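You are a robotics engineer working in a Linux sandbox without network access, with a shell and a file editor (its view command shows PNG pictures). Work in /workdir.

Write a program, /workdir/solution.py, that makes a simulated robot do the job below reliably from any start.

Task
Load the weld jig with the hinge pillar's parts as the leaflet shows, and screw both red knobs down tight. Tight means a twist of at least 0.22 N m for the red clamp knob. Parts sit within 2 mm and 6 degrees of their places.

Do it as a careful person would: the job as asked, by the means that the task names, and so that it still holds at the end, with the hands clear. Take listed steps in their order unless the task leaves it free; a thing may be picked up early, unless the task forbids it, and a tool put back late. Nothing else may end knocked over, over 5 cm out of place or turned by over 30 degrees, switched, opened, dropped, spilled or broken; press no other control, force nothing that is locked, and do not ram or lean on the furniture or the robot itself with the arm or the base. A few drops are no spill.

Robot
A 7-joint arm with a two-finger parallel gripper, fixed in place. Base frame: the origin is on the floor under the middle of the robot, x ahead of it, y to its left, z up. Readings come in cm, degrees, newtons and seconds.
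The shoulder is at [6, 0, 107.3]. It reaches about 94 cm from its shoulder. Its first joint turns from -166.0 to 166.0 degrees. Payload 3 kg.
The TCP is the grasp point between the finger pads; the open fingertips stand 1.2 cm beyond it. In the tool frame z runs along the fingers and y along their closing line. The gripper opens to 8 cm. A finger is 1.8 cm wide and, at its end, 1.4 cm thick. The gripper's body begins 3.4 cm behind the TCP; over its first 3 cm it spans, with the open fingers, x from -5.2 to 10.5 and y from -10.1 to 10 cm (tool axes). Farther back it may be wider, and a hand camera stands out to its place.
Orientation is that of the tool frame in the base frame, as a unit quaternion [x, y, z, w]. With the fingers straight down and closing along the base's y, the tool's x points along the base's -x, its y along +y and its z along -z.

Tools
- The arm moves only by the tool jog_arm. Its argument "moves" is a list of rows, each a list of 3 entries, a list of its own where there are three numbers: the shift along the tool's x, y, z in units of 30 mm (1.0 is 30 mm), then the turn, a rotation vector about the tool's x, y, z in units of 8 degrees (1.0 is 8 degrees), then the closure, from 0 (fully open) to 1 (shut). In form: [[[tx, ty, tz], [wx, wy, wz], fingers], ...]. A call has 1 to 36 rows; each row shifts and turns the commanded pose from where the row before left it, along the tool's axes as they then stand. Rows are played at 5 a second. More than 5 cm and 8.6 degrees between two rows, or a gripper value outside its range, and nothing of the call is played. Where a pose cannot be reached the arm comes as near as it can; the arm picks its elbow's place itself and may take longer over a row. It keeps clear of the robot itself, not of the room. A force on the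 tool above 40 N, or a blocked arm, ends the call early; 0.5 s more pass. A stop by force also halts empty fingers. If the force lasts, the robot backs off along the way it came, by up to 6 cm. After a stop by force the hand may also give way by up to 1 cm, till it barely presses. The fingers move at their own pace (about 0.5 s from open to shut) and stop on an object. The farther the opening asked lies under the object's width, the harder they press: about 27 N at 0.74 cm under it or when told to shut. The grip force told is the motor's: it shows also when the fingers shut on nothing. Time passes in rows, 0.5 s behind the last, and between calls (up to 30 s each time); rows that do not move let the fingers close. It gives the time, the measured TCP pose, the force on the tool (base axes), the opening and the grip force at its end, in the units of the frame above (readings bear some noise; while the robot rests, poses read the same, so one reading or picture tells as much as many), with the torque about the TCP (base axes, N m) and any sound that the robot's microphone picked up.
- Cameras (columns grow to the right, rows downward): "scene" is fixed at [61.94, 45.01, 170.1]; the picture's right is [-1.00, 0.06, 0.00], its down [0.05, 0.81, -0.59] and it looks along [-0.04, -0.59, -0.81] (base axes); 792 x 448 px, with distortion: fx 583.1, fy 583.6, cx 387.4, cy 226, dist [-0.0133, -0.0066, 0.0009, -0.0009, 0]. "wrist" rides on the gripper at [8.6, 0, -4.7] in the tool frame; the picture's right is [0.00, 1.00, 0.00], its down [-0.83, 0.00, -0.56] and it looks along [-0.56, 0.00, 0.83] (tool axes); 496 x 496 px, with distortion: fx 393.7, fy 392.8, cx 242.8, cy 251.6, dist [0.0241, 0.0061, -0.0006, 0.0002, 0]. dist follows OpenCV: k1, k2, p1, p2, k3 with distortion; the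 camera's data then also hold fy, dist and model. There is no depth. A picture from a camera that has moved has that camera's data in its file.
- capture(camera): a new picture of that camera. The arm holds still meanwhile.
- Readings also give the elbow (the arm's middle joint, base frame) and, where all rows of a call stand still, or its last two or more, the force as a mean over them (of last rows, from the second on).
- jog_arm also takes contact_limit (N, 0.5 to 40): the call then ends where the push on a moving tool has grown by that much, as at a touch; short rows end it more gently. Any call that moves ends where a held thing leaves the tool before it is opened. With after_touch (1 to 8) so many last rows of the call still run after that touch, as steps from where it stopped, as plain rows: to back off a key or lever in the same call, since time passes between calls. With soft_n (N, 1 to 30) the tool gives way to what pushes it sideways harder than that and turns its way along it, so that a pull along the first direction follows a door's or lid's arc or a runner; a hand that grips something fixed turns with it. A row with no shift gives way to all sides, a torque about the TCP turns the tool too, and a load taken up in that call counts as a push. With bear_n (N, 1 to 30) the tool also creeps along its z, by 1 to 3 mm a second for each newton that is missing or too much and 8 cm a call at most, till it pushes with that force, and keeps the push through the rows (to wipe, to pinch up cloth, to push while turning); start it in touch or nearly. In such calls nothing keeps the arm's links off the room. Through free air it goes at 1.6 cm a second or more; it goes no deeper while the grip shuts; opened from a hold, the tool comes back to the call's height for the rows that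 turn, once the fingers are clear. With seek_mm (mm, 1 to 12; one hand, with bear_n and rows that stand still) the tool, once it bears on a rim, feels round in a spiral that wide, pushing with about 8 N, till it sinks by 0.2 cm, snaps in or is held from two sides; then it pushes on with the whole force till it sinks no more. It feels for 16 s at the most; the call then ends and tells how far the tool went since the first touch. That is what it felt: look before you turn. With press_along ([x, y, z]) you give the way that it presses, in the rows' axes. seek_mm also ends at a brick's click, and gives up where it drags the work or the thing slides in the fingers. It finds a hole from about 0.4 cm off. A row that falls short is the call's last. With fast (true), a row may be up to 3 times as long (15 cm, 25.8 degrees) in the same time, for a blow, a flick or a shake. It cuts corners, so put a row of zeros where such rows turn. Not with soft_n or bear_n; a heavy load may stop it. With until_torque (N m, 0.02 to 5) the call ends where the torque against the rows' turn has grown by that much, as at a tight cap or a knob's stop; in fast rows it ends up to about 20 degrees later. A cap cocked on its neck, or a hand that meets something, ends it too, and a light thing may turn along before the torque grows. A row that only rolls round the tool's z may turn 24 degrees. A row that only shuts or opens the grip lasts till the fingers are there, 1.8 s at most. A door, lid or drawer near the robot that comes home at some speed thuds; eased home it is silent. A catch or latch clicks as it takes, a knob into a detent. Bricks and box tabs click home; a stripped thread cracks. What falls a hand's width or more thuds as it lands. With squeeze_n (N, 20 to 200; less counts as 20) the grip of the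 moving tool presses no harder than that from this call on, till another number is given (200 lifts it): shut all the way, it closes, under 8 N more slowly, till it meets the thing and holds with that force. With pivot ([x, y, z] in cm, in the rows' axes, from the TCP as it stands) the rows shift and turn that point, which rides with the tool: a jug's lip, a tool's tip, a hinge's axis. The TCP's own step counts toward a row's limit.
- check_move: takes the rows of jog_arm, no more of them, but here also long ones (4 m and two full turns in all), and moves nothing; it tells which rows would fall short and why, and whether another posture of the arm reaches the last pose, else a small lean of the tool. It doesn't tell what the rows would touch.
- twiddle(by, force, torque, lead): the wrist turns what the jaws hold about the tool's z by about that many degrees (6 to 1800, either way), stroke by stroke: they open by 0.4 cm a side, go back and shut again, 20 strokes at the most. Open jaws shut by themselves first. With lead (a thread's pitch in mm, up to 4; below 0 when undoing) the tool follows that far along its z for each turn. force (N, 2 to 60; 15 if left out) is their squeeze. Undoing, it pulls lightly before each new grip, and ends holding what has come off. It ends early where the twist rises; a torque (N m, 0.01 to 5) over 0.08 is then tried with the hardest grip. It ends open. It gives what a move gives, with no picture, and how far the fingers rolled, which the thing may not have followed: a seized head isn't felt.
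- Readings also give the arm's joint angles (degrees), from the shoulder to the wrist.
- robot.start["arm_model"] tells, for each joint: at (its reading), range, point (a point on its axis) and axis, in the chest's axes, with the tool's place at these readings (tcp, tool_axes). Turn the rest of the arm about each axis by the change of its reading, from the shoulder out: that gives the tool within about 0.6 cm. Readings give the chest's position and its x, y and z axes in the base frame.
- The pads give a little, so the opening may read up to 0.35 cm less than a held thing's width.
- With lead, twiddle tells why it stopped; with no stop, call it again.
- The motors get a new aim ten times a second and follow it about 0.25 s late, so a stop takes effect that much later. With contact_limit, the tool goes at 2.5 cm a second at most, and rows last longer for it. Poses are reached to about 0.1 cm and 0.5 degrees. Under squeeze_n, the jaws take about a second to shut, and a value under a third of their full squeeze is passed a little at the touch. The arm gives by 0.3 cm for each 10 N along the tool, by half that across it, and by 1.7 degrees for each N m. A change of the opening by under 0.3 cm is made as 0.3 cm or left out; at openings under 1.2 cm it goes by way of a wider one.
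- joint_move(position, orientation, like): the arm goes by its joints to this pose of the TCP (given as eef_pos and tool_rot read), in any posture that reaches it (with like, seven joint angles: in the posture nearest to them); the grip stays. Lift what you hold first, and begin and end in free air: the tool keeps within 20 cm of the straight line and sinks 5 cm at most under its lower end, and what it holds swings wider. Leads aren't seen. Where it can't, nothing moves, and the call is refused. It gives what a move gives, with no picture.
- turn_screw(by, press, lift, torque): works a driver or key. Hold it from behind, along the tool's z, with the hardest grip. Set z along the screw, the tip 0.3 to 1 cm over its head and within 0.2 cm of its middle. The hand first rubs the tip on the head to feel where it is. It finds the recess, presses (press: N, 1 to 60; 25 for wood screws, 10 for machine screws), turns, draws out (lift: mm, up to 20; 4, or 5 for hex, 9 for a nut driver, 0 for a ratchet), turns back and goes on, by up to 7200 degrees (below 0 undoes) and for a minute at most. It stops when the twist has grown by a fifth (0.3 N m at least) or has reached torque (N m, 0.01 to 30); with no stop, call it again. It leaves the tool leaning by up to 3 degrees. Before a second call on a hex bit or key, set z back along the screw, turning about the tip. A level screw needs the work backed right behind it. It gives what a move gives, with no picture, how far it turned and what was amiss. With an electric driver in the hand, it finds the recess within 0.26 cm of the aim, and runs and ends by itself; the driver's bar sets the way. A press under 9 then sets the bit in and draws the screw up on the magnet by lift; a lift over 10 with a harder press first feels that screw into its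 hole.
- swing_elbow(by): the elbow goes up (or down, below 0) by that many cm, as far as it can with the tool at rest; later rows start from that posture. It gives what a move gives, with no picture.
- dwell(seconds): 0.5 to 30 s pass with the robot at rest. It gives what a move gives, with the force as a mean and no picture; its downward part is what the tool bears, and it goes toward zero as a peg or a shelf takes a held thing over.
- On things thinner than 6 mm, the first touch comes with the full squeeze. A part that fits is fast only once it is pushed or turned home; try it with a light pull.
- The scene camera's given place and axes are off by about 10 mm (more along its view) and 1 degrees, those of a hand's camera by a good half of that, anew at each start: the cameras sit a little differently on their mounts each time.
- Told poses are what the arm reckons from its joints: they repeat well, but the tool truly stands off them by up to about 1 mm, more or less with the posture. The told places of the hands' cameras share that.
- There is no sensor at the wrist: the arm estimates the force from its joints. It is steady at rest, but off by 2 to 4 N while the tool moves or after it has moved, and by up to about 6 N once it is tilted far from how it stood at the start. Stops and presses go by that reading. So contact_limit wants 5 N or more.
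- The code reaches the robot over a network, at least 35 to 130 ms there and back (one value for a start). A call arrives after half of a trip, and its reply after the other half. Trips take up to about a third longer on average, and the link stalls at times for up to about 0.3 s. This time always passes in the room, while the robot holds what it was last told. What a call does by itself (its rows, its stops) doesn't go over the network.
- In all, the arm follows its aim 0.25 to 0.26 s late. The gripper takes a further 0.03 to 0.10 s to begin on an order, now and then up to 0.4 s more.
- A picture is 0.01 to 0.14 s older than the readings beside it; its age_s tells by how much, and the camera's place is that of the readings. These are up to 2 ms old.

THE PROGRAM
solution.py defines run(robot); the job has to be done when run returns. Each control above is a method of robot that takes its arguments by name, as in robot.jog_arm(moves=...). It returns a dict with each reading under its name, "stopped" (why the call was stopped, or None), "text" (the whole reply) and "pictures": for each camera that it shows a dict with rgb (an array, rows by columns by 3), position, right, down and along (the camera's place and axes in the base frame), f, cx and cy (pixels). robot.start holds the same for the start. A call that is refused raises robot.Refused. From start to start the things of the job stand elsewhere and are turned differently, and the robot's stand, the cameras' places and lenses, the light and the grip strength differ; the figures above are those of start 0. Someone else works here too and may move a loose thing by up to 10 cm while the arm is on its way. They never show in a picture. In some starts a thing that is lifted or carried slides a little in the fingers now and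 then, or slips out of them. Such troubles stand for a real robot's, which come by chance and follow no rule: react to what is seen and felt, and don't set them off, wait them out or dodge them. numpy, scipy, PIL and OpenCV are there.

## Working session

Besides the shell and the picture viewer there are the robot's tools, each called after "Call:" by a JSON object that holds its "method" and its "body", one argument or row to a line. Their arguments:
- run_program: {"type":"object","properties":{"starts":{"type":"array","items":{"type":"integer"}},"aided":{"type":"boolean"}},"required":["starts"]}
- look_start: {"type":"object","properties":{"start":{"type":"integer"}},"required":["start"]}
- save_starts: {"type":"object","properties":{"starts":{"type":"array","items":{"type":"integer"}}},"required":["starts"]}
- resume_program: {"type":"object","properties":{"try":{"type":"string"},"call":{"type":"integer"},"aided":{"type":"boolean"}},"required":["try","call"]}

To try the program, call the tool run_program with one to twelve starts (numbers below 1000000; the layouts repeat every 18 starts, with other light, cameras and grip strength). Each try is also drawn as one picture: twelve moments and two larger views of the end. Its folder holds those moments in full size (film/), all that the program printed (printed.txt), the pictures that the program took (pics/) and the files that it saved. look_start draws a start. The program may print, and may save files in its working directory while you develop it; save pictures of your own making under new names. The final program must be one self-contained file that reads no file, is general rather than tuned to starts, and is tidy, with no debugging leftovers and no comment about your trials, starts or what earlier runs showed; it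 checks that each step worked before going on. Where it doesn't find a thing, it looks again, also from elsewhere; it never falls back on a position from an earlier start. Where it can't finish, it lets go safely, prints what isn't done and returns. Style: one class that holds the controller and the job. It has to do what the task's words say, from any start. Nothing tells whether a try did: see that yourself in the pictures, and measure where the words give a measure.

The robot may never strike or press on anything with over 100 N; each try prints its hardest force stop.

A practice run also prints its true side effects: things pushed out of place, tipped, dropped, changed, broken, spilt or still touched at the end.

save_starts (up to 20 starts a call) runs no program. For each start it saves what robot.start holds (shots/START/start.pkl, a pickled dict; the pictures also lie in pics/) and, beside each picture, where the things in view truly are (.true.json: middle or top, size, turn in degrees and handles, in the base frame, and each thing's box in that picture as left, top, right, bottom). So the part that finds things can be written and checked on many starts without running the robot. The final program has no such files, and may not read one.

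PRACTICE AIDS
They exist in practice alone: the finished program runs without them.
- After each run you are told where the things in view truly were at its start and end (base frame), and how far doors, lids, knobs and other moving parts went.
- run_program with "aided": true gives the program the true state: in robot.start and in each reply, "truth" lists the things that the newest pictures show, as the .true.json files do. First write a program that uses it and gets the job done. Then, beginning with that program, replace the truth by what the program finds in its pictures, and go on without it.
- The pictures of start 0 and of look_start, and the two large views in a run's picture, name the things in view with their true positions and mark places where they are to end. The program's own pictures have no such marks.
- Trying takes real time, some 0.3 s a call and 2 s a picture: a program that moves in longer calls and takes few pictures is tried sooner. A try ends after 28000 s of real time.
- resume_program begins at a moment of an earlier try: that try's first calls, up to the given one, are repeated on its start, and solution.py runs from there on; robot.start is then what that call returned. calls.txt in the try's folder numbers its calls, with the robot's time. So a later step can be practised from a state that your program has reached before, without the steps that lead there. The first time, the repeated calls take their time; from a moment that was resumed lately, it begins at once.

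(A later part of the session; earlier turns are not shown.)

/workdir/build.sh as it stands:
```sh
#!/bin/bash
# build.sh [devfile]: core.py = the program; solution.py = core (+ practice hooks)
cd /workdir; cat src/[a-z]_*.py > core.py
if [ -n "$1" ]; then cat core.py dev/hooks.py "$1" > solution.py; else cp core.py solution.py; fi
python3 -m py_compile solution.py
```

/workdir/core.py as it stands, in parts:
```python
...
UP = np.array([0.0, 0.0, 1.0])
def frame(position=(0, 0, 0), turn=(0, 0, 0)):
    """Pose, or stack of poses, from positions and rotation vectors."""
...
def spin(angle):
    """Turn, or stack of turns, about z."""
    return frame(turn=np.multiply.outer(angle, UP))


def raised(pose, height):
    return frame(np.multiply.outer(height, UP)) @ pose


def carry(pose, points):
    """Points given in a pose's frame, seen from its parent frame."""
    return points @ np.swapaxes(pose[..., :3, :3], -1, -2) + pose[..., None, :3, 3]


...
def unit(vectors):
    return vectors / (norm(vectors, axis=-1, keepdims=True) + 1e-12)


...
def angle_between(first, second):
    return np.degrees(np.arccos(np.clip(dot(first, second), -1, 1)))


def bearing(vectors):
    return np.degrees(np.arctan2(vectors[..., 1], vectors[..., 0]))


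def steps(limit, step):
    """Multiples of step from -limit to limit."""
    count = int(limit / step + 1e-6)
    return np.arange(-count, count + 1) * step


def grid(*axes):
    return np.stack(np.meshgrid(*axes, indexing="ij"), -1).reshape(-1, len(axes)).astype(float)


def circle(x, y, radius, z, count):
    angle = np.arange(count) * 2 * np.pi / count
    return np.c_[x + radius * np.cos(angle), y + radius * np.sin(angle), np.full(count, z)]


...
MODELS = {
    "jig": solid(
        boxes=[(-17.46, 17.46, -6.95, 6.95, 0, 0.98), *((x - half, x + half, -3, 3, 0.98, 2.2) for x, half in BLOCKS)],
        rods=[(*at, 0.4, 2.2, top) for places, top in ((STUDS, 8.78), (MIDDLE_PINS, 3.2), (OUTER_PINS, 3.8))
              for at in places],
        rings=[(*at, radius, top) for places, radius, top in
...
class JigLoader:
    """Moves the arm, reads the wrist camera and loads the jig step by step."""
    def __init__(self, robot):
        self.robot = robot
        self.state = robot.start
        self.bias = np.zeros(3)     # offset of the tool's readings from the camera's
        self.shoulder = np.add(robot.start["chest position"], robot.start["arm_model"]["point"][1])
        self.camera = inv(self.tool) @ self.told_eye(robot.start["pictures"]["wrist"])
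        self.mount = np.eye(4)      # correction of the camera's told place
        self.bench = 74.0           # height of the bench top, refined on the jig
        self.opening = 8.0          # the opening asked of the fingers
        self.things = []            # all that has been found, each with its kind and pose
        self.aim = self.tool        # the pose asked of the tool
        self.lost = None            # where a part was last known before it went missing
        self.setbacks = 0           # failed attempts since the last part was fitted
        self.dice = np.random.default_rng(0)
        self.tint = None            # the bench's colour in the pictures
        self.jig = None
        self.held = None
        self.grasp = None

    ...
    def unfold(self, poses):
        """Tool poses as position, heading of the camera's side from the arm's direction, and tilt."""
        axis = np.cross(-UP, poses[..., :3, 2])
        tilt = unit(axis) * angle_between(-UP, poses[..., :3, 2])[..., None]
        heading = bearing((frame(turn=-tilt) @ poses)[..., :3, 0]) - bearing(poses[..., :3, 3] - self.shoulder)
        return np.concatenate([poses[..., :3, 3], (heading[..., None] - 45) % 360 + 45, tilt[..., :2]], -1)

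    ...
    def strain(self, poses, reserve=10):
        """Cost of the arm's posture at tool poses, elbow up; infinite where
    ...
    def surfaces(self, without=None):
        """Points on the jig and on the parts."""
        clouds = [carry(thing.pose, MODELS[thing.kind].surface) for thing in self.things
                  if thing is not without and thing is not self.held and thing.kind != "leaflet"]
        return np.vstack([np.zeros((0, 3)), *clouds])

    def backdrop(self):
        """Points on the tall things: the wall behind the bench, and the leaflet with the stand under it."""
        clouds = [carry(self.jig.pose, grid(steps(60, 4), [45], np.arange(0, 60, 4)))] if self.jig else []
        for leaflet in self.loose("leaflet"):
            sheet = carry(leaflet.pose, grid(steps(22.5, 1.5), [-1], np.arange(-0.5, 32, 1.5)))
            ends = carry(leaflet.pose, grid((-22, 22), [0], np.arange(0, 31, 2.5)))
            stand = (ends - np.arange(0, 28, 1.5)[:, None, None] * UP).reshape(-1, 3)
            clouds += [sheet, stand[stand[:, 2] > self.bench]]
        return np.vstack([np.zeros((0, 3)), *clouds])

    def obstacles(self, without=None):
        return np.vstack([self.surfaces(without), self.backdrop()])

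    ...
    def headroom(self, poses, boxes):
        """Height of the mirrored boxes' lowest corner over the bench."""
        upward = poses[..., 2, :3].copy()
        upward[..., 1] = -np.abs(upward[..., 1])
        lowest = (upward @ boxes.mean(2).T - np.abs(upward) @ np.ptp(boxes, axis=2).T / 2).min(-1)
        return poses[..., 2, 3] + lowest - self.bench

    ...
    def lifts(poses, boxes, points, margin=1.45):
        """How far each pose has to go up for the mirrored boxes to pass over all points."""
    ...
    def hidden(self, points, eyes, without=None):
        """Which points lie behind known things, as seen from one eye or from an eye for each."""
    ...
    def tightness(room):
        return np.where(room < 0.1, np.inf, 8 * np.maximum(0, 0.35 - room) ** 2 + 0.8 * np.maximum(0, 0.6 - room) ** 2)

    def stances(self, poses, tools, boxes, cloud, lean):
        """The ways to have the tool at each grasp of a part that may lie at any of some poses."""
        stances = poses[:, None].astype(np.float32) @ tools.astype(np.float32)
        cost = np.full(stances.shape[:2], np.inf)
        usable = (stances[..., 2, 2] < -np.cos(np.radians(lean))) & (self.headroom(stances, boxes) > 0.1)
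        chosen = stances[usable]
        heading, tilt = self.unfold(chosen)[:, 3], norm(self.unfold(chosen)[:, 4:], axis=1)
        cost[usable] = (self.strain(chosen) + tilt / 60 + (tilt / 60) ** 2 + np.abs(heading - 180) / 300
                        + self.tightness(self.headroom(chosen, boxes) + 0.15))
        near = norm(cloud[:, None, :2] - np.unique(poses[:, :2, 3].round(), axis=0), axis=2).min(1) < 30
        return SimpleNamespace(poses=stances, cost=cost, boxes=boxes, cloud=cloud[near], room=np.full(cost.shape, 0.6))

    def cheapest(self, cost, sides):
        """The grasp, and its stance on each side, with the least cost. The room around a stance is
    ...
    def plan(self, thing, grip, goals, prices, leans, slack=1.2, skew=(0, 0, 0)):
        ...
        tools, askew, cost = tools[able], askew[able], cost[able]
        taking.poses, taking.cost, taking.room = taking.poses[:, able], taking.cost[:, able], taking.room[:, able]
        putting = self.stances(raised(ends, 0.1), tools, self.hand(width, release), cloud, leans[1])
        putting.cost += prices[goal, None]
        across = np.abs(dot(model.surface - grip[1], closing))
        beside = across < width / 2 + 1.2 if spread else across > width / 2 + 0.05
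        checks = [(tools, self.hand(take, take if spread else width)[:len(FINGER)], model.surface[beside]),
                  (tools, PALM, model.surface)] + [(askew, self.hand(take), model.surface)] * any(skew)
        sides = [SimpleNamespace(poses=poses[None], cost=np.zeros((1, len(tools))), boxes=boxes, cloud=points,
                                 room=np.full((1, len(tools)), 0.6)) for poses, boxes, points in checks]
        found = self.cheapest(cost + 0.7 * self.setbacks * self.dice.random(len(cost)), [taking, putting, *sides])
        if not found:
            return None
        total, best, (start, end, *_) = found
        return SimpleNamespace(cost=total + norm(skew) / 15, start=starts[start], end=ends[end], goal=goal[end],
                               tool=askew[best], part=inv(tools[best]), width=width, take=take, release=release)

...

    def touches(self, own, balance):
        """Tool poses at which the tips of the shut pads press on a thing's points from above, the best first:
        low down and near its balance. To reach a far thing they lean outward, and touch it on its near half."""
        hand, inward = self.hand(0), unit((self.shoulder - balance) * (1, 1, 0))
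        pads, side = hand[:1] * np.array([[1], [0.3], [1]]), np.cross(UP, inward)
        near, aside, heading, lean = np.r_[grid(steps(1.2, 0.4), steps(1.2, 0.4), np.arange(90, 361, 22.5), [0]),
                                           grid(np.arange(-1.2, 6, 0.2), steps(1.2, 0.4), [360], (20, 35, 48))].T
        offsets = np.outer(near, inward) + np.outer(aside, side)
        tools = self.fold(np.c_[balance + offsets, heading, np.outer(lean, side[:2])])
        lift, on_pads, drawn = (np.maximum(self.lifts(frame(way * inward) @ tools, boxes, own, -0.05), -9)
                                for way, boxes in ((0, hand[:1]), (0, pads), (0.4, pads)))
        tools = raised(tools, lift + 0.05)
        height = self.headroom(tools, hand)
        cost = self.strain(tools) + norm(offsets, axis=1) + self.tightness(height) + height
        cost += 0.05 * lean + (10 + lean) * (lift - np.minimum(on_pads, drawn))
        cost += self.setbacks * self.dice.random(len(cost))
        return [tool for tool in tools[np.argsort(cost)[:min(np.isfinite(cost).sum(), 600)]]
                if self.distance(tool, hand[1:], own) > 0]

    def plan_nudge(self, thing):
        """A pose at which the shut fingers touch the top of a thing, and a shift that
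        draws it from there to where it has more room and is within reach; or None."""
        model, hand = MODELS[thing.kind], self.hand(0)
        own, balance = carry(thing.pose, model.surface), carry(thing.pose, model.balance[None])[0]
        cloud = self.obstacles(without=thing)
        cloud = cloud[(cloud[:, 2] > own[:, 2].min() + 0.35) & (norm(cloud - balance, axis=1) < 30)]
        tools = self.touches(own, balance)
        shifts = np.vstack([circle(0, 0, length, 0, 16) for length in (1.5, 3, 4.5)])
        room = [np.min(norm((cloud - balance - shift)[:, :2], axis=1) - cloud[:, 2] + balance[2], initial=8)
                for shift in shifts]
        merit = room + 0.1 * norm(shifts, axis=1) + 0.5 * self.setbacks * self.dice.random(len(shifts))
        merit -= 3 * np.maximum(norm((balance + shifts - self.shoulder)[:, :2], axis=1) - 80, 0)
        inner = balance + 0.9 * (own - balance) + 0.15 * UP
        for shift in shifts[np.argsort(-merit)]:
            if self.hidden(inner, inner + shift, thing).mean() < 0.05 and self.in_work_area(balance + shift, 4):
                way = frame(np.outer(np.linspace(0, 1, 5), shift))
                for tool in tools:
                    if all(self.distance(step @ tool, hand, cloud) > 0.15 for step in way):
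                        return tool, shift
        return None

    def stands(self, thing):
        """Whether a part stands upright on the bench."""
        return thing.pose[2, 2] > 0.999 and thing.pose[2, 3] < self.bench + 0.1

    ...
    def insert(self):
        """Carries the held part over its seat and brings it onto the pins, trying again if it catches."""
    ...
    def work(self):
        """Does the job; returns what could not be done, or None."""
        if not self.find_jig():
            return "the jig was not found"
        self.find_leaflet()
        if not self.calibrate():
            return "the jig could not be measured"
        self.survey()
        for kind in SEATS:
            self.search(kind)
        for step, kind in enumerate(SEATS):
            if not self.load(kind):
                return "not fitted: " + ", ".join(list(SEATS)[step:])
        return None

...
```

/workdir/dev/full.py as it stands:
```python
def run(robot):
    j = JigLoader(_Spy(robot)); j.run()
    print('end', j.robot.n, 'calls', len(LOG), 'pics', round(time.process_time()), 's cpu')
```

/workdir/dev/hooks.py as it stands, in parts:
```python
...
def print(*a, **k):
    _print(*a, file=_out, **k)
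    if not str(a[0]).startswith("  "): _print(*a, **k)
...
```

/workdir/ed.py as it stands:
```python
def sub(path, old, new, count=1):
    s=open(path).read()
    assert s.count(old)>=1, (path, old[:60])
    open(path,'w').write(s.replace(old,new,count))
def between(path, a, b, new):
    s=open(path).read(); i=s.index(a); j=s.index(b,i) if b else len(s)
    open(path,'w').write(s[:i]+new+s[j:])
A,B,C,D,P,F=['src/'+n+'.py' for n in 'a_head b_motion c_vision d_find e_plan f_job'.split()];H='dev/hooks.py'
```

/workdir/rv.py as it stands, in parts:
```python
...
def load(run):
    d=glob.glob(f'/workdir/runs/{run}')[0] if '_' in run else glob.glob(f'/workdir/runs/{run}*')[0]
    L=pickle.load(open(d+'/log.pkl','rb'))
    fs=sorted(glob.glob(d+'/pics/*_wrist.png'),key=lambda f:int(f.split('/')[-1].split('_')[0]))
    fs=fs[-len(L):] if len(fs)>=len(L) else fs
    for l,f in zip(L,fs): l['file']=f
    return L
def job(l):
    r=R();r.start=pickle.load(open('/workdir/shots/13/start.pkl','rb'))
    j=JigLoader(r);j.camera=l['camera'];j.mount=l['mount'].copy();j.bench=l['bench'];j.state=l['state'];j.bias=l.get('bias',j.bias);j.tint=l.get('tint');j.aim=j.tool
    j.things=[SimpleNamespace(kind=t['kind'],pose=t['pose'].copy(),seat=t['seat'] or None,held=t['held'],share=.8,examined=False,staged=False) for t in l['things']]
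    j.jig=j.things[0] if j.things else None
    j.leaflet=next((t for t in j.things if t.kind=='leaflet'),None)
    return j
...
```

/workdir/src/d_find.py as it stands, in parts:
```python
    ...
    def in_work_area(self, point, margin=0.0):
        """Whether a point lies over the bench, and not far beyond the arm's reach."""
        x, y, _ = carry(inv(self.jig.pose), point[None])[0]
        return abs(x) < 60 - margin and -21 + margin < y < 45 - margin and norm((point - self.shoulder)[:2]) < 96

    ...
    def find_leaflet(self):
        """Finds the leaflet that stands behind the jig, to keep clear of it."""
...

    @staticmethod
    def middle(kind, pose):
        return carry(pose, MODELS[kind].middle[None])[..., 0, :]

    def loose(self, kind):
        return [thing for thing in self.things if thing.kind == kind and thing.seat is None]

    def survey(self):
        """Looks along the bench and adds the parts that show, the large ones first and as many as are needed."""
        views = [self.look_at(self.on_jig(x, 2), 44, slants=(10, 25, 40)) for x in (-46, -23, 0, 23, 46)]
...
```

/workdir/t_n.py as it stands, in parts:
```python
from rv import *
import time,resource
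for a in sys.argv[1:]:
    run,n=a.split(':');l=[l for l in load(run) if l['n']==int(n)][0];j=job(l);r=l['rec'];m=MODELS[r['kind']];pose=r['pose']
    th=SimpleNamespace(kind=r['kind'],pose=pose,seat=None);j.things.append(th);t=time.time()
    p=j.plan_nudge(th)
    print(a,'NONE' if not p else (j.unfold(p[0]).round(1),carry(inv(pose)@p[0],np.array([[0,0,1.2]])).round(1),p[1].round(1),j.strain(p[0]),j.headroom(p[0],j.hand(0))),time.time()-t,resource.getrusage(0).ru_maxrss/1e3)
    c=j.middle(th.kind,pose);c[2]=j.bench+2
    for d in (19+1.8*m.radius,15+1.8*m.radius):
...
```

```bash
cd /workdir && cat > /tmp/e6.py <<'EOF'
from ed import *
sub(A, "        self.jig = None\n", "        self.jig = None\n        self.leaflet = None\n") if "        self.jig = None\n" in open(A).read() else sub(B, "        self.jig = None\n", "        self.jig = None\n        self.leaflet = None\n")
sub(B, 'thing is not self.held and thing.kind != "leaflet"]', 'thing is not self.held and thing is not self.leaflet]')
sub(B, '''        for leaflet in self.loose("leaflet"):
            sheet = carry(leaflet.pose, grid(steps(22.5, 1.5), [-1], np.arange(-0.5, 32, 1.5)))
            ends = carry(leaflet.pose, grid((-22, 22), [0], np.arange(0, 31, 2.5)))
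''', '''        if self.leaflet:
            sheet = carry(self.leaflet.pose, grid(np.linspace(-21.5, 21.5, 29), [-0.8], np.arange(-1, 31, 1.5)))
            ends = carry(self.leaflet.pose, grid((-21.5, 21.5), [0], np.arange(0, 31, 2.5)))
''')
sub(F, '''            return "the jig could not be measured"
''', '''            return "the jig could not be measured"
        self.find_leaflet()
''')
EOF
cp src/e_plan.py /tmp/e_plan_before.py
PYTHONPATH=. python3 /tmp/e6.py && ./build.sh dev/full.py && grep -n "leaflet" src/*.py | cut -c1-170; sed -n 1,140p src/d_find.py; cat rv.py t_stage.py
```

```text
src/a_head.py:159:    "leaflet": solid(boxes=[(-21, 21, 0, 0.05, 0, 29.7)], spacing=0.6),
src/a_head.py:197:# The leaflet's steps in their order: each kind of part with its seats (x, y, z, turn) on the jig.
src/b_motion.py:22:        self.leaflet = None
src/b_motion.py:123:                  if thing is not without and thing is not self.held and thing is not self.leaflet]
src/b_motion.py:127:        """Points on the tall things: the wall behind the bench, and the leaflet with the stand under it."""
src/b_motion.py:129:        if self.leaflet:
src/b_motion.py:130:            sheet = carry(self.leaflet.pose, grid(np.linspace(-21.5, 21.5, 29), [-0.8], np.arange(-1, 31, 1.5)))
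src/b_motion.py:131:            ends = carry(self.leaflet.pose, grid((-21.5, 21.5), [0], np.arange(0, 31, 2.5)))
src/b_motion.py:181:        """Ways round: inward for the empty hand, along the jig's front or back with a part, and round the leaflet."""
src/d_find.py:91:    def find_leaflet(self):
src/d_find.py:92:        """Finds the leaflet that stands behind the jig, to keep clear of it."""
src/d_find.py:93:        leaflet, foot = self.leaflet or SimpleNamespace(kind="leaflet", seat=None), self.jig.pose @ frame((0, 22, 1))
src/d_find.py:97:                pose, share = self.locate(view, leaflet, foot @ frame(turn=(-31, 0, 0)),
src/d_find.py:100:                    self.things += [] if self.leaflet else [leaflet]
src/d_find.py:101:                    self.leaflet, leaflet.pose = leaflet, pose
src/f_job.py:260:        self.find_leaflet()
src/f_job.py:263:        self.find_leaflet()

    # ---------------------------------------------------------------- finding things

    def spot_jig(self, view):
        """Pose of the jig in a picture, from its two copper blocks, or None."""
        warm = cv2.morphologyEx((view.red - view.blue > 0.3).astype(np.uint8), cv2.MORPH_OPEN, np.ones((3, 3)))
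        blocks = []
        for contour in cv2.findContours(warm, cv2.RETR_EXTERNAL, cv2.CHAIN_APPROX_SIMPLE)[0]:
            rim = self.back_project(view, contour[:, 0], self.bench + 2)[:, :2].astype(np.float32)
            middle, sides, _ = cv2.minAreaRect(rim)
            if 2.5 < min(sides) < 6 and 4.5 < max(sides) < 8.5:
                blocks.append(np.array([*middle, self.bench]))
        fits = []
        for first, second in combinations(blocks, 2):
            if abs(norm(first - second) - 21.2) < 2.5:
                middle = (first + second) / 2
                along = (first - second) * np.sign(np.cross(first - second, middle - self.shoulder)[2])
                pose = frame(middle, bearing(along) * UP)
                fits.append(self.locate(view, SimpleNamespace(kind="jig"), pose, (0.6, 0.6, 1, 1, 1, 2), step=0.3))
        pose, share = max(fits, key=lambda fit: fit[1], default=(None, 0))
        return pose if share > 0.4 else None

    def find_jig(self):
        """Looks over the bench from high up until the jig shows."""
        for radius, direction in product((55, 70, 40), (10, 45, -25, 80, -60)):
            place = self.shoulder * (1, 1, 0) + carry(spin(direction), np.array([[radius, 0, self.bench]]))[0]
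            view = self.look_at(place, 55, slants=(15, 25), headings=[180])
            pose = self.spot_jig(view) if view else None
            if pose is not None:
                self.jig = SimpleNamespace(kind="jig", seat=None,
                                           pose=frame((*pose[:2, 3], self.bench), bearing(pose[:3, 0]) * UP))
                self.things.append(self.jig)
                return True
        return False

    def on_jig(self, x, y, z=0.0):
        return carry(self.jig.pose, np.array([[x, y, z]], float))[0]

    def in_work_area(self, point, margin=0.0):
        """Whether a point lies over the bench, and not far beyond the arm's reach."""
        x, y, _ = carry(inv(self.jig.pose), point[None])[0]
        return abs(x) < 60 - margin and -21 + margin < y < 45 - margin and norm((point - self.shoulder)[:2]) < 96

    def adjust(self, views, matches, height_spread):
        """Solves for the jig's pose and the camera's mount; returns the share of the jig's edges that fits."""
        pose, spread = self.jig.pose, (2, 2, height_spread, 0, 0, 3)
        for scale in (10, 3, 1):
            pose = self.solve(matches, pose, self.jig.pose, frame(pose[:3, 3]), spread, scale, calibrate=True)
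        self.jig.pose, share = self.fit(views, self.jig, pose, spread, reaches=(3, 2, 2), calibrate=True)
        self.bench = self.jig.pose[2, 3]
        return share

    def touch_jig(self):
        """Touches the jig's base plate with the fingertips; returns how much higher it is than it looks, or None."""
        resting = self.jig.pose @ frame((0, -4.8, 2.25), -90 * UP) @ frame(turn=(180, 0, 0))
        self.set_fingers(0)
        touched = self.travel(raised(resting, 4)) and self.feel(raised(resting, 0.7))
        touched = touched and not self.feel(raised(resting, -0.9), 0.08)
        height = self.tool[2, 3] - resting[2, 3]
        self.rise(10, 2)
        self.set_fingers(8)
        return height if touched and abs(height) < 0.5 else None

    def calibrate(self):
        """Looks at the jig from several sides and feels its height, to find its pose and the camera's mount."""
        views, matches = [], []
        for x, distance, slant, heading in ((0, 30, 0, 180), (8, 22, 40, 180), (5, 23, 30, 100),
                                            (-8, 20, 10, 180), (-5, 23, 30, 260), (0, 26, 15, 340)):
            view = self.look_at(self.on_jig(x, 0, 2), distance, slants=[slant], headings=[heading, heading - 15])
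            if view:
                pose, share = self.locate(view, self.jig, self.jig.pose, (2, 2, 0.6, 1, 1, 1), step=0.3)
                if share > 0.5:
                    views.append(view)
                    matches.append(self.match(view, self.jig, pose, 2))
        if len(views) < 4 or self.adjust(views, matches, 0.5) < 0.4:
            return False
        eyes, readings = np.array([view.eye for view in views]), np.array([view.reading for view in views])
        rates = np.vstack([*(np.c_[reading[:3, :3], np.eye(3)] for reading in readings), 0.3 * np.eye(6)[3:]])
        offsets = np.linalg.lstsq(rates, np.r_[(eyes - readings)[:, :3, 3].ravel(), 0, 0, 0], rcond=None)[0]
        turn = Rotation.from_matrix((inv(readings) @ eyes)[:, :3, :3]).mean().as_rotvec(degrees=True)
        self.camera, self.bias = frame(offsets[:3], turn), self.bias + offsets[3:]
        self.aim = self.tool
        height = self.touch_jig()
        if height is not None:
            self.jig.pose = raised(self.jig.pose, height)
            self.adjust(views, matches, 0)
        around = self.project(views[0], grid(steps(16, 0.5), (-8.5, -8, 8, 8.5), [0]), self.jig.pose)
        self.tint = [np.median(self.sample(layer, around)) for layer in (views[0].red, views[0].blue)]
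        return True

    def find_leaflet(self):
        """Finds the leaflet that stands behind the jig, to keep clear of it."""
        leaflet, foot = self.leaflet or SimpleNamespace(kind="leaflet", seat=None), self.jig.pose @ frame((0, 22, 1))
        for distance, slants in ((58, (30, 40)), (66, (20, 45))):
            view = self.look_at(self.on_jig(0, 26, 8), distance, slants=slants, headings=[180])
            if view:
                pose, share = self.locate(view, leaflet, foot @ frame(turn=(-31, 0, 0)),
                                          (8, 5, 0.2, 1.5, 0, 8), foot, step=0.5)
                if share > 0.45:
                    self.things += [] if self.leaflet else [leaflet]
                    self.leaflet, leaflet.pose = leaflet, pose
                    return

    def mask(self, view, colour):
        """Pixels that have a colour, judged against the bench's tint."""
        red, blue = view.red - self.tint[0], view.blue - self.tint[1]
        return {"bench": (red < 0.12) & (np.abs(blue) < 0.12),
                "grey": (red + blue > 0.16) & (red > 0.06) & (red < 0.36),
                "brown": (red > 0.24) & (red < 0.7) & (blue > -0.2) & (blue < 0.14),
                "yellow": (red > 0.08) & (blue < -0.12),
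                "red": (red > 0.45) & (blue > -0.12)}[colour].astype(np.uint8)

    def unexplained(self, view):
        """Pixels over the bench that show neither the fingers nor a known thing."""
        green = cv2.morphologyEx(self.mask(view, "bench"), cv2.MORPH_OPEN, np.ones((9, 9)))
        area = np.zeros_like(green)
        if green.any():
            cv2.fillConvexPoly(area, cv2.convexHull(cv2.findNonZero(green)), 1)
        area = cv2.dilate(area, np.ones((41, 41)))
        shapes = [(view.tool, grid(*box)) for box in self.finger_boxes(view)]
        shapes += [(thing.pose, corners) for thing in self.things for corners in MODELS[thing.kind].corners]
        for pose, corners in shapes:
            if carry(inv(view.eye) @ pose, corners)[:, 2].min() > 1:
                outline = cv2.convexHull(np.rint(self.project(view, corners, pose)).astype(np.int32))
                cv2.fillConvexPoly(area, outline, 0)
                cv2.polylines(area, [outline], True, 0, 3)
        return area

    def patches(self, view, kind, step):
        """The unexplained pixels that have a part's colour, and their larger patches, sampled a step apart."""
        model = MODELS[kind]
        mask = cv2.morphologyEx(self.mask(view, model.colour) & self.unexplained(view), cv2.MORPH_OPEN, np.ones((2, 2)))
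        scale = view.lens[0, 0] / (view.eye[2, 3] - self.bench)
        filled = cv2.morphologyEx(mask, cv2.MORPH_CLOSE, np.ones((int(1.4 * scale),) * 2))
        _, labels, boxes, _ = cv2.connectedComponentsWithStats(cv2.dilate(filled, np.ones((3, 3))))
        patches = []
        for label, (left, top, width, height, area) in enumerate(boxes[1:], 1):
            if area > 0.2 * scale ** 2 * np.prod(np.sort(np.ptp(model.bounds, axis=1))[:2]):
                pixels = grid(np.arange(left, left + width, step * scale), np.arange(top, top + height, step * scale))
                patches.append(pixels[self.sample(labels, pixels) == label])
"""offline replay helpers"""
import pickle,cv2,numpy as np,glob,sys,json,importlib
import core
from core import *
from mont import mont
np.set_printoptions(precision=3, suppress=True, linewidth=200)
def six(T): return np.r_[T[:3, 3], turn_of(T)]
class R: pass
def load(run):
    d=glob.glob(f'/workdir/runs/{run}')[0] if '_' in run else glob.glob(f'/workdir/runs/{run}*')[0]
    L=pickle.load(open(d+'/log.pkl','rb'))
    fs=sorted(glob.glob(d+'/pics/*_wrist.png'),key=lambda f:int(f.split('/')[-1].split('_')[0]))
    fs=fs[-len(L):] if len(fs)>=len(L) else fs
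    for l,f in zip(L,fs): l['file']=f
    return L
def job(l):
    r=R();r.start=pickle.load(open('/workdir/shots/13/start.pkl','rb'))
    j=JigLoader(r);j.camera=l['camera'];j.mount=l['mount'].copy();j.bench=l['bench'];j.state=l['state'];j.bias=l.get('bias',j.bias);j.tint=l.get('tint');j.aim=j.tool
    j.things=[SimpleNamespace(kind=t['kind'],pose=t['pose'].copy(),seat=t['seat'] or None,held=t['held'],share=.8,examined=False,staged=False) for t in l['things']]
    j.jig=j.things[0] if j.things else None
    j.leaflet=next((t for t in j.things if t.kind=='leaflet'),None)
    return j
def view(j,l):
    pic=dict(l['pic'],rgb=cv2.imread(l['file'])[...,::-1].copy());j.state=l['state']
    j.robot.capture=lambda camera:{'pictures':{'wrist':pic}}
    v=j.look();v.n=l['n'];return v
def draw(j,v,things,scale=1,gamma=.8,label=None):
    im=np.clip(v.image[...,::-1],0,255);im=(255*(im/255.)**gamma).astype('u1');im=cv2.resize(im,None,fx=scale,fy=scale,interpolation=cv2.INTER_CUBIC)
    for t in things:
        P,_=j.outline(v,t,t.pose)
        for q in (j.project(v,P,t.pose)+.5)*scale-.5: cv2.circle(im,(int(q[0]*16),int(q[1]*16)),12,(255,0,255),-1,cv2.LINE_AA,4)
    cv2.putText(im,label or str(v.n),(3,14),0,.5,(0,255,255),1)
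    return im
NAMES={'long pillar channel':'channel','black hinge plate':'hinge plate','brown bulkhead':'bulkhead','crush tube':'tube','yellow clamp bridge':'bridge','round weld nut':'nut','short closing plate':'closing plate','black saddle bracket':'saddle','red clamp knob':'knob'}
def truths(l,bench):
    t=l['truth'] or []
    if isinstance(t,dict): t=t.get('things') or sum([x if isinstance(x,list) else x.get('things',[]) for x in t.values()],[])
    out=[]
    for x in t:
        if x['name'] in NAMES:
            k=NAMES[x['name']];p=frame(x['centre'],x['yaw']*UP)@frame(-MODELS[k].middle*[1,1,0]);p[2,3]=x['foot_top_z'][0]-74+bench
            out.append(SimpleNamespace(kind=k,pose=p,seat=None,raw=x))
    return out
if __name__=='__main__':
    # rv.py RUN cols scale [call numbers]  (overlay of the believed things)
    L=load(sys.argv[1]);ns=[int(a) for a in sys.argv[4:]];ims=[]
    for i,l in enumerate(L):
        if ns and l['n'] not in ns: continue
        j=job(l);v=view(j,l);ims.append(draw(j,v,j.things,float(sys.argv[3]),label=f"{l['n']} {l['tag'][0]}"))
    mont(ims,int(sys.argv[2]),'/workdir/tmp/a.png')
from rv import *
import time,tracemalloc,resource
def show(j,p,th): return 'NONE' if not p else f"cost {p.cost:.1f} w {p.width} take {p.take:.1f} tcp {inv(p.part)[:3,3].round(1)} pick {j.unfold(p.start@p.tool)[3:].round()} put {j.unfold(p.end@inv(p.part))[3:].round()} end tilt {angle_between(UP,p.end[:3,2]):.0f} side {bearing(-p.end[2,:3]):.0f} fall {carry(p.end,MODELS[th.kind].hull)[:,2].min()-j.bench:.1f} rss {resource.getrusage(0).ru_maxrss/1e3:.0f}"
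if __name__=='__main__':
  if ':' in ''.join(sys.argv[1:]):
    for a in sys.argv[1:]:
        run,n=a.split(':');l=[l for l in load(run) if l['n']==int(n)][0];j=job(l);r=l['rec'];m=MODELS[r['kind']];pose=r['pose']
        th=SimpleNamespace(kind=r['kind'],pose=pose@spin(bearing(-pose[2,:3])*(m.folds>2)),seat=None);j.things.append(th);t=time.time()
        spots=carry(j.jig.pose,grid(steps(44,2),steps(12,2)+2,[0]));spots=spots[np.abs(norm((spots-j.shoulder)[:,:2],axis=1)-56)<14]
        spot=spots[norm(spots[:,None,:2]-j.obstacles()[::5,:2],axis=2).min(1).argmax()]
        print(a,th.kind,round(angle_between(UP,pose[:3,2])),show(j,j.plan_staging(th,spot),th),f'{time.time()-t:.1f}s',flush=True)
    sys.exit()
  L=load('015_start7');l=[l for l in L if l['tag'][0]=='pick'][0]
  for t in l['things']: t['seat']=None
  j=job(l);rng=np.random.default_rng(1)
  j.things=[t for t in j.things if t.kind in('jig','leaflet')]
  for kind,rests in RESTS.items():
    if sys.argv[1:] and kind not in sys.argv[1:]: continue
    m=MODELS[kind]
    for tilt,side,n in rests:
        for rep in range(2):
            p=spin(rng.uniform(0,360))@tipped(tilt,side);p=frame(j.on_jig(rng.uniform(-25,25),-12,-carry(p,m.hull)[:,2].min()))@p
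            th=SimpleNamespace(kind=kind,pose=p,seat=None);j.things.append(th);t=time.time()
            print(kind,tilt,side,show(j,j.plan_staging(th,j.on_jig(-30,0)),th),f'{time.time()-t:.1f}s',flush=True);j.things.pop()
```

```bash
cd /workdir && ls shots/17 shots/17/pics; python3 - <<'EOF'
import json,glob
for f in glob.glob('shots/17/pics/*scene*.true.json'):
    t=json.load(open(f))
    t=t if isinstance(t,list) else t.get('things',t)
    for x in t: print(x['name'],x.get('centre'),x.get('yaw'),x.get('size'))
EOF
python3 t_stage.py 028_start125:50; cat t_lf.py | head -40
```

```text
shots/17:
pics
start.pkl

shots/17/pics:
000_scene.json
000_scene.png
000_scene.true.json
000_wrist.json
000_wrist.png
000_wrist.true.json
long pillar channel [15.9, 60.8, 75.5] 49.0 [29.0, 10.4, 3.0]
black hinge plate [68.3, -1.1, 75.1] 6.0 [5.7, 6.2, 2.2]
brown bulkhead [-4.0, 68.9, 75.3] -165.0 [2.7, 6.8, 2.6]
crush tube [50.9, 2.3, 76.1] -57.0 [1.8, 1.8, 4.2]
yellow clamp bridge [40.7, 52.6, 75.3] -134.0 [2.2, 10.0, 2.6]
black hinge plate [78.8, 38.9, 75.1] 95.0 [5.7, 6.2, 2.2]
brown bulkhead [10.1, 77.7, 75.3] 20.0 [2.7, 6.8, 2.6]
crush tube [37.5, 23.2, 76.1] -63.0 [1.8, 1.8, 4.2]
yellow clamp bridge [56.3, 37.4, 75.3] 68.0 [2.2, 10.0, 2.6]
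round weld nut [16.8, 46.4, 74.6] 36.0 [2.2, 2.2, 1.3]
round weld nut [27.7, 33.0, 74.6] -136.0 [2.2, 2.2, 1.3]
round weld nut [38.0, 14.6, 74.6] -96.0 [2.2, 2.2, 1.3]
round weld nut [32.3, 29.3, 74.6] -149.0 [2.2, 2.2, 1.3]
short closing plate [55.3, 18.5, 75.3] -123.0 [15.6, 10.4, 2.6]
black saddle bracket [77.1, 17.8, 74.8] 47.0 [3.4, 8.4, 1.6]
red clamp knob [76.0, 28.1, 75.2] -169.0 [3.4, 3.4, 2.4]
028_start125:50 hinge plate 0 NONE 12.5s
from rv import *
import os
ims=[]
for run in sys.argv[1:]:
    L=load(run); j=job(L[-1]); lf=j.loose('leaflet')[0]; j.things=[j.jig,lf]
    ls=[l for l in L if l['tag'][1] in('find_leaflet','survey','find_jig')]
    views=[view(j,l) for l in ls]; v=[x for x,l in zip(views,ls) if l['tag'][1]=='find_leaflet'][-1]
    old=lf.pose.copy()
    foot=j.jig.pose@frame((0,22,0.5))
    p,s=j.locate(v,lf,foot@frame(turn=(-30,0,0)),(6,5,0.1,0.5,0,7),foot,step=0.5)
    q,s2=j.fit(views,lf,p,(2,2,1,2,0,3),frame(p[:3,3])@frame(turn=turn_of(j.jig.pose)),reaches=(9,6,4,3,2))
    f=lambda T:(np.r_[(inv(j.jig.pose)@T)[:3,3],angle_between(T[:3,2],UP),bearing((inv(j.jig.pose)@T)[:3,0])].round(1))
    print(run,'old',f(old),'new',f(p),round(s,2),'multi',f(q),round(s2,2),j.middle('leaflet',q).round(1))
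    lf.pose=q; ims.append(draw(j,v,[lf],0.8,label=run))
mont(ims,4,'tmp/a.png')
```

View /workdir/shots/17/pics/000_scene.png

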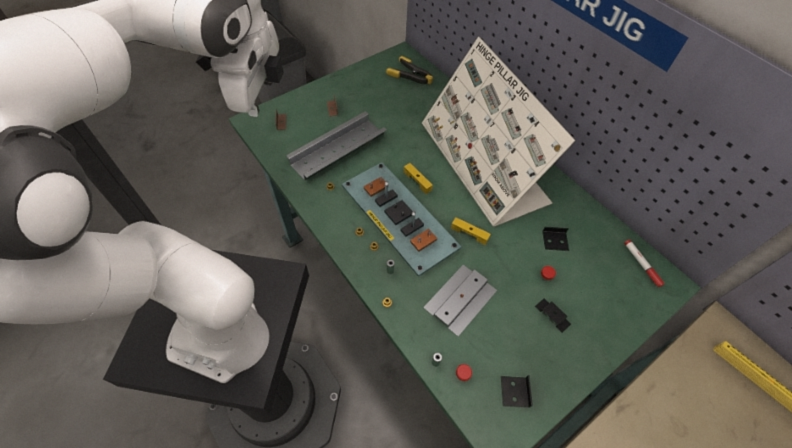

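```bash
cd /workdir && cat > /tmp/e7.py <<'EOF'
from ed import *
between(P, "    def touches(", "    def stands(", '''    def touches(self, own, balance):
        """Tool poses at which the tips of the shut pads press on a thing's own points from above, and their costs.
        They are best low down, near its balance, and leaning no more than the reach calls for."""
        hand, (heading, lean) = self.hand(0), grid(np.arange(90, 361, 15), (0, 15, -15, 30, -30, 45, -45)).T
        spots = own[np.unique(np.rint(own[:, :2] / 0.45), axis=0, return_index=True)[1]]
        spots = spots[np.argsort(norm((spots - balance)[:, :2], axis=1))[:160]]
        spots[:, 2] = own[:, 2].max()
        tools = spin(heading + bearing(balance - self.shoulder)) @ frame(turn=np.outer(lean, (0, 1, 0)))
        tools = (frame(spots)[:, None] @ tools @ frame(turn=(180, 0, 0))).reshape(-1, 4, 4)
        tools = tools[np.isfinite(self.strain(tools))]
        pads, drawn = hand[:1] * np.array([[1], [0.3], [1]]), frame(-0.4 * unit(tools[:, :3, 2] * (1, 1, 0))) @ tools
        lift, *on_pads = (np.maximum(self.lifts(poses, boxes, own, -0.05), -9)
                          for poses, boxes in ((tools, hand[:1]), (tools, pads), (drawn, pads)))
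        tools = raised(tools, lift + 0.05)
        height, lean = self.headroom(tools, hand), angle_between(-UP, tools[:, :3, 2])
        tips = carry(tools, 1.2 * UP[None])[:, 0]
        cost = self.strain(tools) + norm((tips - balance)[:, :2], axis=1) + self.tightness(height) + height
        return tools, cost + 0.05 * lean + (10 + lean) * (lift - np.minimum(*on_pads))

    def plan_nudge(self, thing):
        """A pose at which the shut fingers touch the top of a thing, and a shift that
        draws it from there to where it has more room and is within reach; or None."""
        model, hand = MODELS[thing.kind], self.hand(0)
        own, balance = carry(thing.pose, model.surface), carry(thing.pose, model.balance[None])[0]
        cloud = self.obstacles(without=thing)
        cloud = cloud[(cloud[:, 2] > own[:, 2].min() + 0.35) & (norm(cloud - balance, axis=1) < 40)]
        tools, cost = self.touches(own, balance)
        cost += self.setbacks * self.dice.random(len(cost))
        shifts = np.vstack([circle(0, 0, length, 0, 16) for length in (1.5, 3, 4.5)])
        room = [np.min(norm((cloud - balance - shift)[:, :2], axis=1) - cloud[:, 2] + balance[2], initial=8)
                for shift in shifts]
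        merit = room + 0.1 * norm(shifts, axis=1) + 0.5 * self.setbacks * self.dice.random(len(shifts))
        merit -= 3 * np.maximum(norm((balance + shifts - self.shoulder)[:, :2], axis=1) - 80, 0)
        inner = balance + 0.9 * (own - balance) + 0.15 * UP
        for shift in shifts[np.argsort(-merit)]:
            if self.hidden(inner, inner + shift, thing).mean() < 0.05 and self.in_work_area(balance + shift, 4):
                swept = np.vstack([cloud - share * shift for share in np.linspace(0, 1, 5)])
                found = self.cheapest(cost, [self.side(tools, hand, swept), self.side(tools, hand[1:], own)])
                if found:
                    return tools[found[1]], shift
        return None

''')
sub(P, '''        sides = [SimpleNamespace(poses=poses[None], cost=np.zeros((1, len(tools))), boxes=boxes, cloud=points,
                                 room=np.full((1, len(tools)), 0.6)) for poses, boxes, points in checks]
''', '''        sides = [self.side(*check) for check in checks]
''')
sub(P, '''        return SimpleNamespace(poses=stances, cost=cost, boxes=boxes, cloud=cloud[near], room=np.full(cost.shape, 0.6))
''', '''        return self.side(stances, boxes, cloud[near], cost)
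''')
sub(P, '''    def stances(self, poses, tools, boxes, cloud, lean):
''', '''    @staticmethod
    def side(poses, boxes, cloud, cost=0.0):
        """One side of a choice: a row of poses, or several, at which mirrored boxes have to stay clear of a cloud."""
        poses = poses.reshape(-1, *poses.shape[-3:]) if poses.size else poses[None]
        return SimpleNamespace(poses=poses, cost=cost + np.zeros(poses.shape[:2]), boxes=boxes, cloud=cloud,
                               room=np.full(poses.shape[:2], 0.6))

    def stances(self, poses, tools, boxes, cloud, lean):
''')
sub(P, "        poses = poses.reshape(-1, *poses.shape[-3:]) if poses.size else poses[None]\n", "        poses = np.array(poses, ndmin=4)\n")
EOF
PYTHONPATH=. python3 /tmp/e7.py && ./build.sh dev/full.py && python3 t_n.py 028_start125:50 022_start122:73; cat dev/drag.py; ls runs | tail -60 | tr '\n' ' '
```

```text
028_start125:50 (array([ 78.3,  38.3,  75.6, 210.7,  12.8,  -7.8]), array([[-0. ,  0.2,  0.5]]), array([-1.7, -4.2,  0. ]), array(0.351), np.float64(0.27555702976765417)) 1.108604907989502 286.02
[(1, 6), (0, 2), (5, 8)]
[(0, 4), (0, 0), (3, 8)]
022_start122:73 (array([ 77.1,  50.5,  77.8, 358.9,  16.9, -24.8]), array([[ 1.9, -2.2,  2.6]]), array([-3.2, -3.2,  0. ]), array(1.149), np.float64(2.1327328972956394)) 0.12601423263549805 286.02
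[(1, 6), (0, 4), (0, 4)]
[(1, 6), (0, 3), (0, 3)]
def run(robot):
    j = JigLoader(_Spy(robot))
    j.find_jig(); j.find_leaflet(); j.calibrate(); j.survey()
    strain = j.strain
    for th in [t for t in j.things if t.kind in SEATS]:
        c = j.middle(th.kind, th.pose); r = norm((c - j.shoulder)[:2])
        if r < 79: continue
        want = {'nut': 88, 'knob': 88.5, 'tube': 88.5}.get(th.kind, 89.7)
        d = max(0, want - r) * unit((c - j.shoulder) * (1, 1, 0))
        plan = j.plan_nudge
        def short(thing):
            j.strain = lambda poses, reserve=10: strain(frame(d) @ poses, reserve)
            p = JigLoader.plan_nudge(j, thing); j.strain = strain
            print('plan', th.kind, round(r, 1), p and (j.unfold(p[0])[3:].round(), round(float(j.headroom(p[0], j.hand(0))), 2), p[1].round(1)))
            return p
        j.plan_nudge = short
        j.nudge(th); j.forget(th); j.search(th.kind)
        new = j.things[-1]
        print('  ->' [2:], new.kind, (j.middle(new.kind, new.pose) - c).round(1), 'tilt', _tilt(new.pose), 'turn', round(float(turn_of(new.pose @ inv(th.pose))[2])), j.robot.n)
    j.rise(10)
016_start4 016_start6 017_start1 017_start11 017_start12 017_start2 017_start4 017_start6 018_start19 018_start20 018_start22 018_start24 018_start29 018_start30 019_start108 019_start111 019_start112 019_start113 019_start116 019_start117 020_start109 020_start110 020_start114 020_start115 020_start118 020_start129 021_start1 021_start111 021_start118 021_start2 021_start20 022_start119 022_start120 022_start121 022_start122 022_start123 022_start124 023_start119 023_start122 024_start10 024_start14 024_start3 024_start5 025_start10 025_start14 025_start3 025_start5 026_start125 026_start126 026_start127 026_start128 026_start130 026_start131 027_start126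 028_start125 028_start132 028_start133 028_start134 028_start135 028_start136 
```

```bash
cd /workdir && cp src/e_plan.py /tmp/e_plan_new.py && cp /tmp/e_plan_before.py src/e_plan.py && ./build.sh dev/full.py && cp core.py /tmp/core_old.py && python3 t_n.py 022_start122:73; cp /tmp/e_plan_new.py src/e_plan.py && ./build.sh dev/full.py
cat > t_n2.py <<'EOF'
from rv import *
import time
sys.path.insert(0,'/tmp'); import core_old
L=load('015_start7');l=[l for l in L if l['tag'][0]=='pick'][0]
for t in l['things']: t['seat']=None
j=job(l);rng=np.random.default_rng(int(sys.argv[1]))
j.things=[j.jig]; j.leaflet=None
o=core_old.JigLoader(j.robot); o.__dict__.update(j.__dict__); o.backdrop=j.backdrop=lambda:np.zeros((0,3))
o.in_work_area=j.in_work_area=lambda *a:True
for kind in ['bulkhead','hinge plate','nut','saddle','tube','knob','bridge','closing plate','channel']:
  for r in (86,88,89.5):
   for rep in range(2):
    m=MODELS[kind]; p=frame(j.shoulder*(1,1,0)+carry(spin(-10),np.array([[r,0,j.bench]]))[0])@spin(rng.uniform(0,360))
    th=SimpleNamespace(kind=kind,pose=p,seat=None);j.things.append(th);out=[]
    for s in (o,j):
        t=time.time();q=s.plan_nudge(th)
        out.append('NONE' if not q else f"{j.unfold(q[0])[3:].round()} tip {carry(inv(p)@q[0],np.array([[0,0,1.2]]))[0].round(1)} {time.time()-t:.1f}s")
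    print(f'{kind:13} {r:5} {out[0]:55} | {out[1]}');j.things.pop()
EOF
python3 t_n2.py 1
```

```text
022_start122:73 (array([ 78.5,  49.4,  77.8, 360. ,  19.7, -28.9]), array([[ 2. , -0.4,  2.7]]), array([-3.2, -3.2,  0. ]), array(1.23), np.float64(2.152571997989611)) 0.31200218200683594 146.028
[(1, 6), (0, 4), (0, 4)]
[(1, 6), (0, 3), (0, 3)]
bulkhead         86 [360.  -4. -20.] tip [0.5 0.5 2.9] 0.1s                 | [150. -19. -23.] tip [0.7 0.1 3. ] 0.2s
bulkhead         86 [360.  -6. -34.] tip [ 0.3 -0.1  0.7] 0.1s              | [315. -25. -17.] tip [-0.4 -1.1  0.6] 0.2s
bulkhead         88 [360.  -6. -35.] tip [-0.2 -0.7  0.7] 0.1s              | [179.  -5. -30.] tip [1.6 2.  3. ] 0.1s
bulkhead         88 [360.  -6. -34.] tip [ 0.3 -0.1  0.7] 0.1s              | [329. -29. -34.] tip [-0.4  0.5  0.8] 0.1s
bulkhead       89.5 [360.  -6. -35.] tip [ 1.2 -0.1  3. ] 0.1s              | [180.  -5. -30.] tip [1.2 1.4 3. ] 0.0s
bulkhead       89.5 [360.  -6. -34.] tip [ 0.5 -0.1  3.1] 0.1s              | [332. -29. -35.] tip [0.2 3.6 2.7] 0.0s
hinge plate      86 [360.  -6. -34.] tip [ 1.1 -0.5  0.8] 0.2s              | [360.  -5. -29.] tip [ 0.9 -0.7  0.7] 0.3s
hinge plate      86 [360.  -3. -20.] tip [0.7 0.3 0.6] 0.2s                 | [210.  10. -28.] tip [ 2.1 -0.5  2.6] 0.4s
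hinge plate      88 [360.  -6. -34.] tip [-0.5 -0.5  0.8] 0.2s              | [180.  -5. -30.] tip [ 2.  -0.1  2.6] 0.2s
hinge plate      88 [360.  -6. -34.] tip [ 0.1 -0.5  0.8] 0.2s              | [346. -13. -27.] tip [-1.8 -0.3  0.7] 0.1s
hinge plate    89.5 [360.  -6. -34.] tip [-0.  -0.9  0.8] 0.2s              | [330. -29. -34.] tip [ 0.7 -2.2  0.9] 0.1s
hinge plate    89.5 [360.  -6. -34.] tip [ 2.2 -0.5  2.7] 0.2s              | [180.  -5. -30.] tip [ 2.  -0.2  2.6] 0.1s
nut              86 [360.  -6. -34.] tip [-0.2 -0.2  1.7] 0.1s              | [180.  -5. -30.] tip [-1.1 -0.6  1.7] 0.0s
nut              86 [360.  -6. -34.] tip [-0.5  1.   1.7] 0.1s              | [180.  -5. -30.] tip [0.5 0.2 1.7] 0.0s
nut              88 [360.  -6. -34.] tip [-1.  -0.2  1.7] 0.1s              | [330. -29. -34.] tip [-0.5  0.3  1.9] 0.0s
nut              88 [360.  -6. -34.] tip [-0.3 -0.   1.7] 0.1s              | [330. -29. -34.] tip [-0.1  0.7  1.8] 0.0sTraceback (most recent call last):
  File "/workdir/t_n2.py", line 16, in <module>
    t=time.time();q=s.plan_nudge(th)
                    ~~~~~~~~~~~~^^^^
  File "/workdir/core.py", line 1348, in plan_nudge
    found = self.cheapest(cost, [self.side(tools, hand, swept), self.side(tools, hand[1:], own)])
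  File "/workdir/core.py", line 1212, in cheapest
    best = total.argmin()
ValueError: attempt to get argmin of an empty sequence
```

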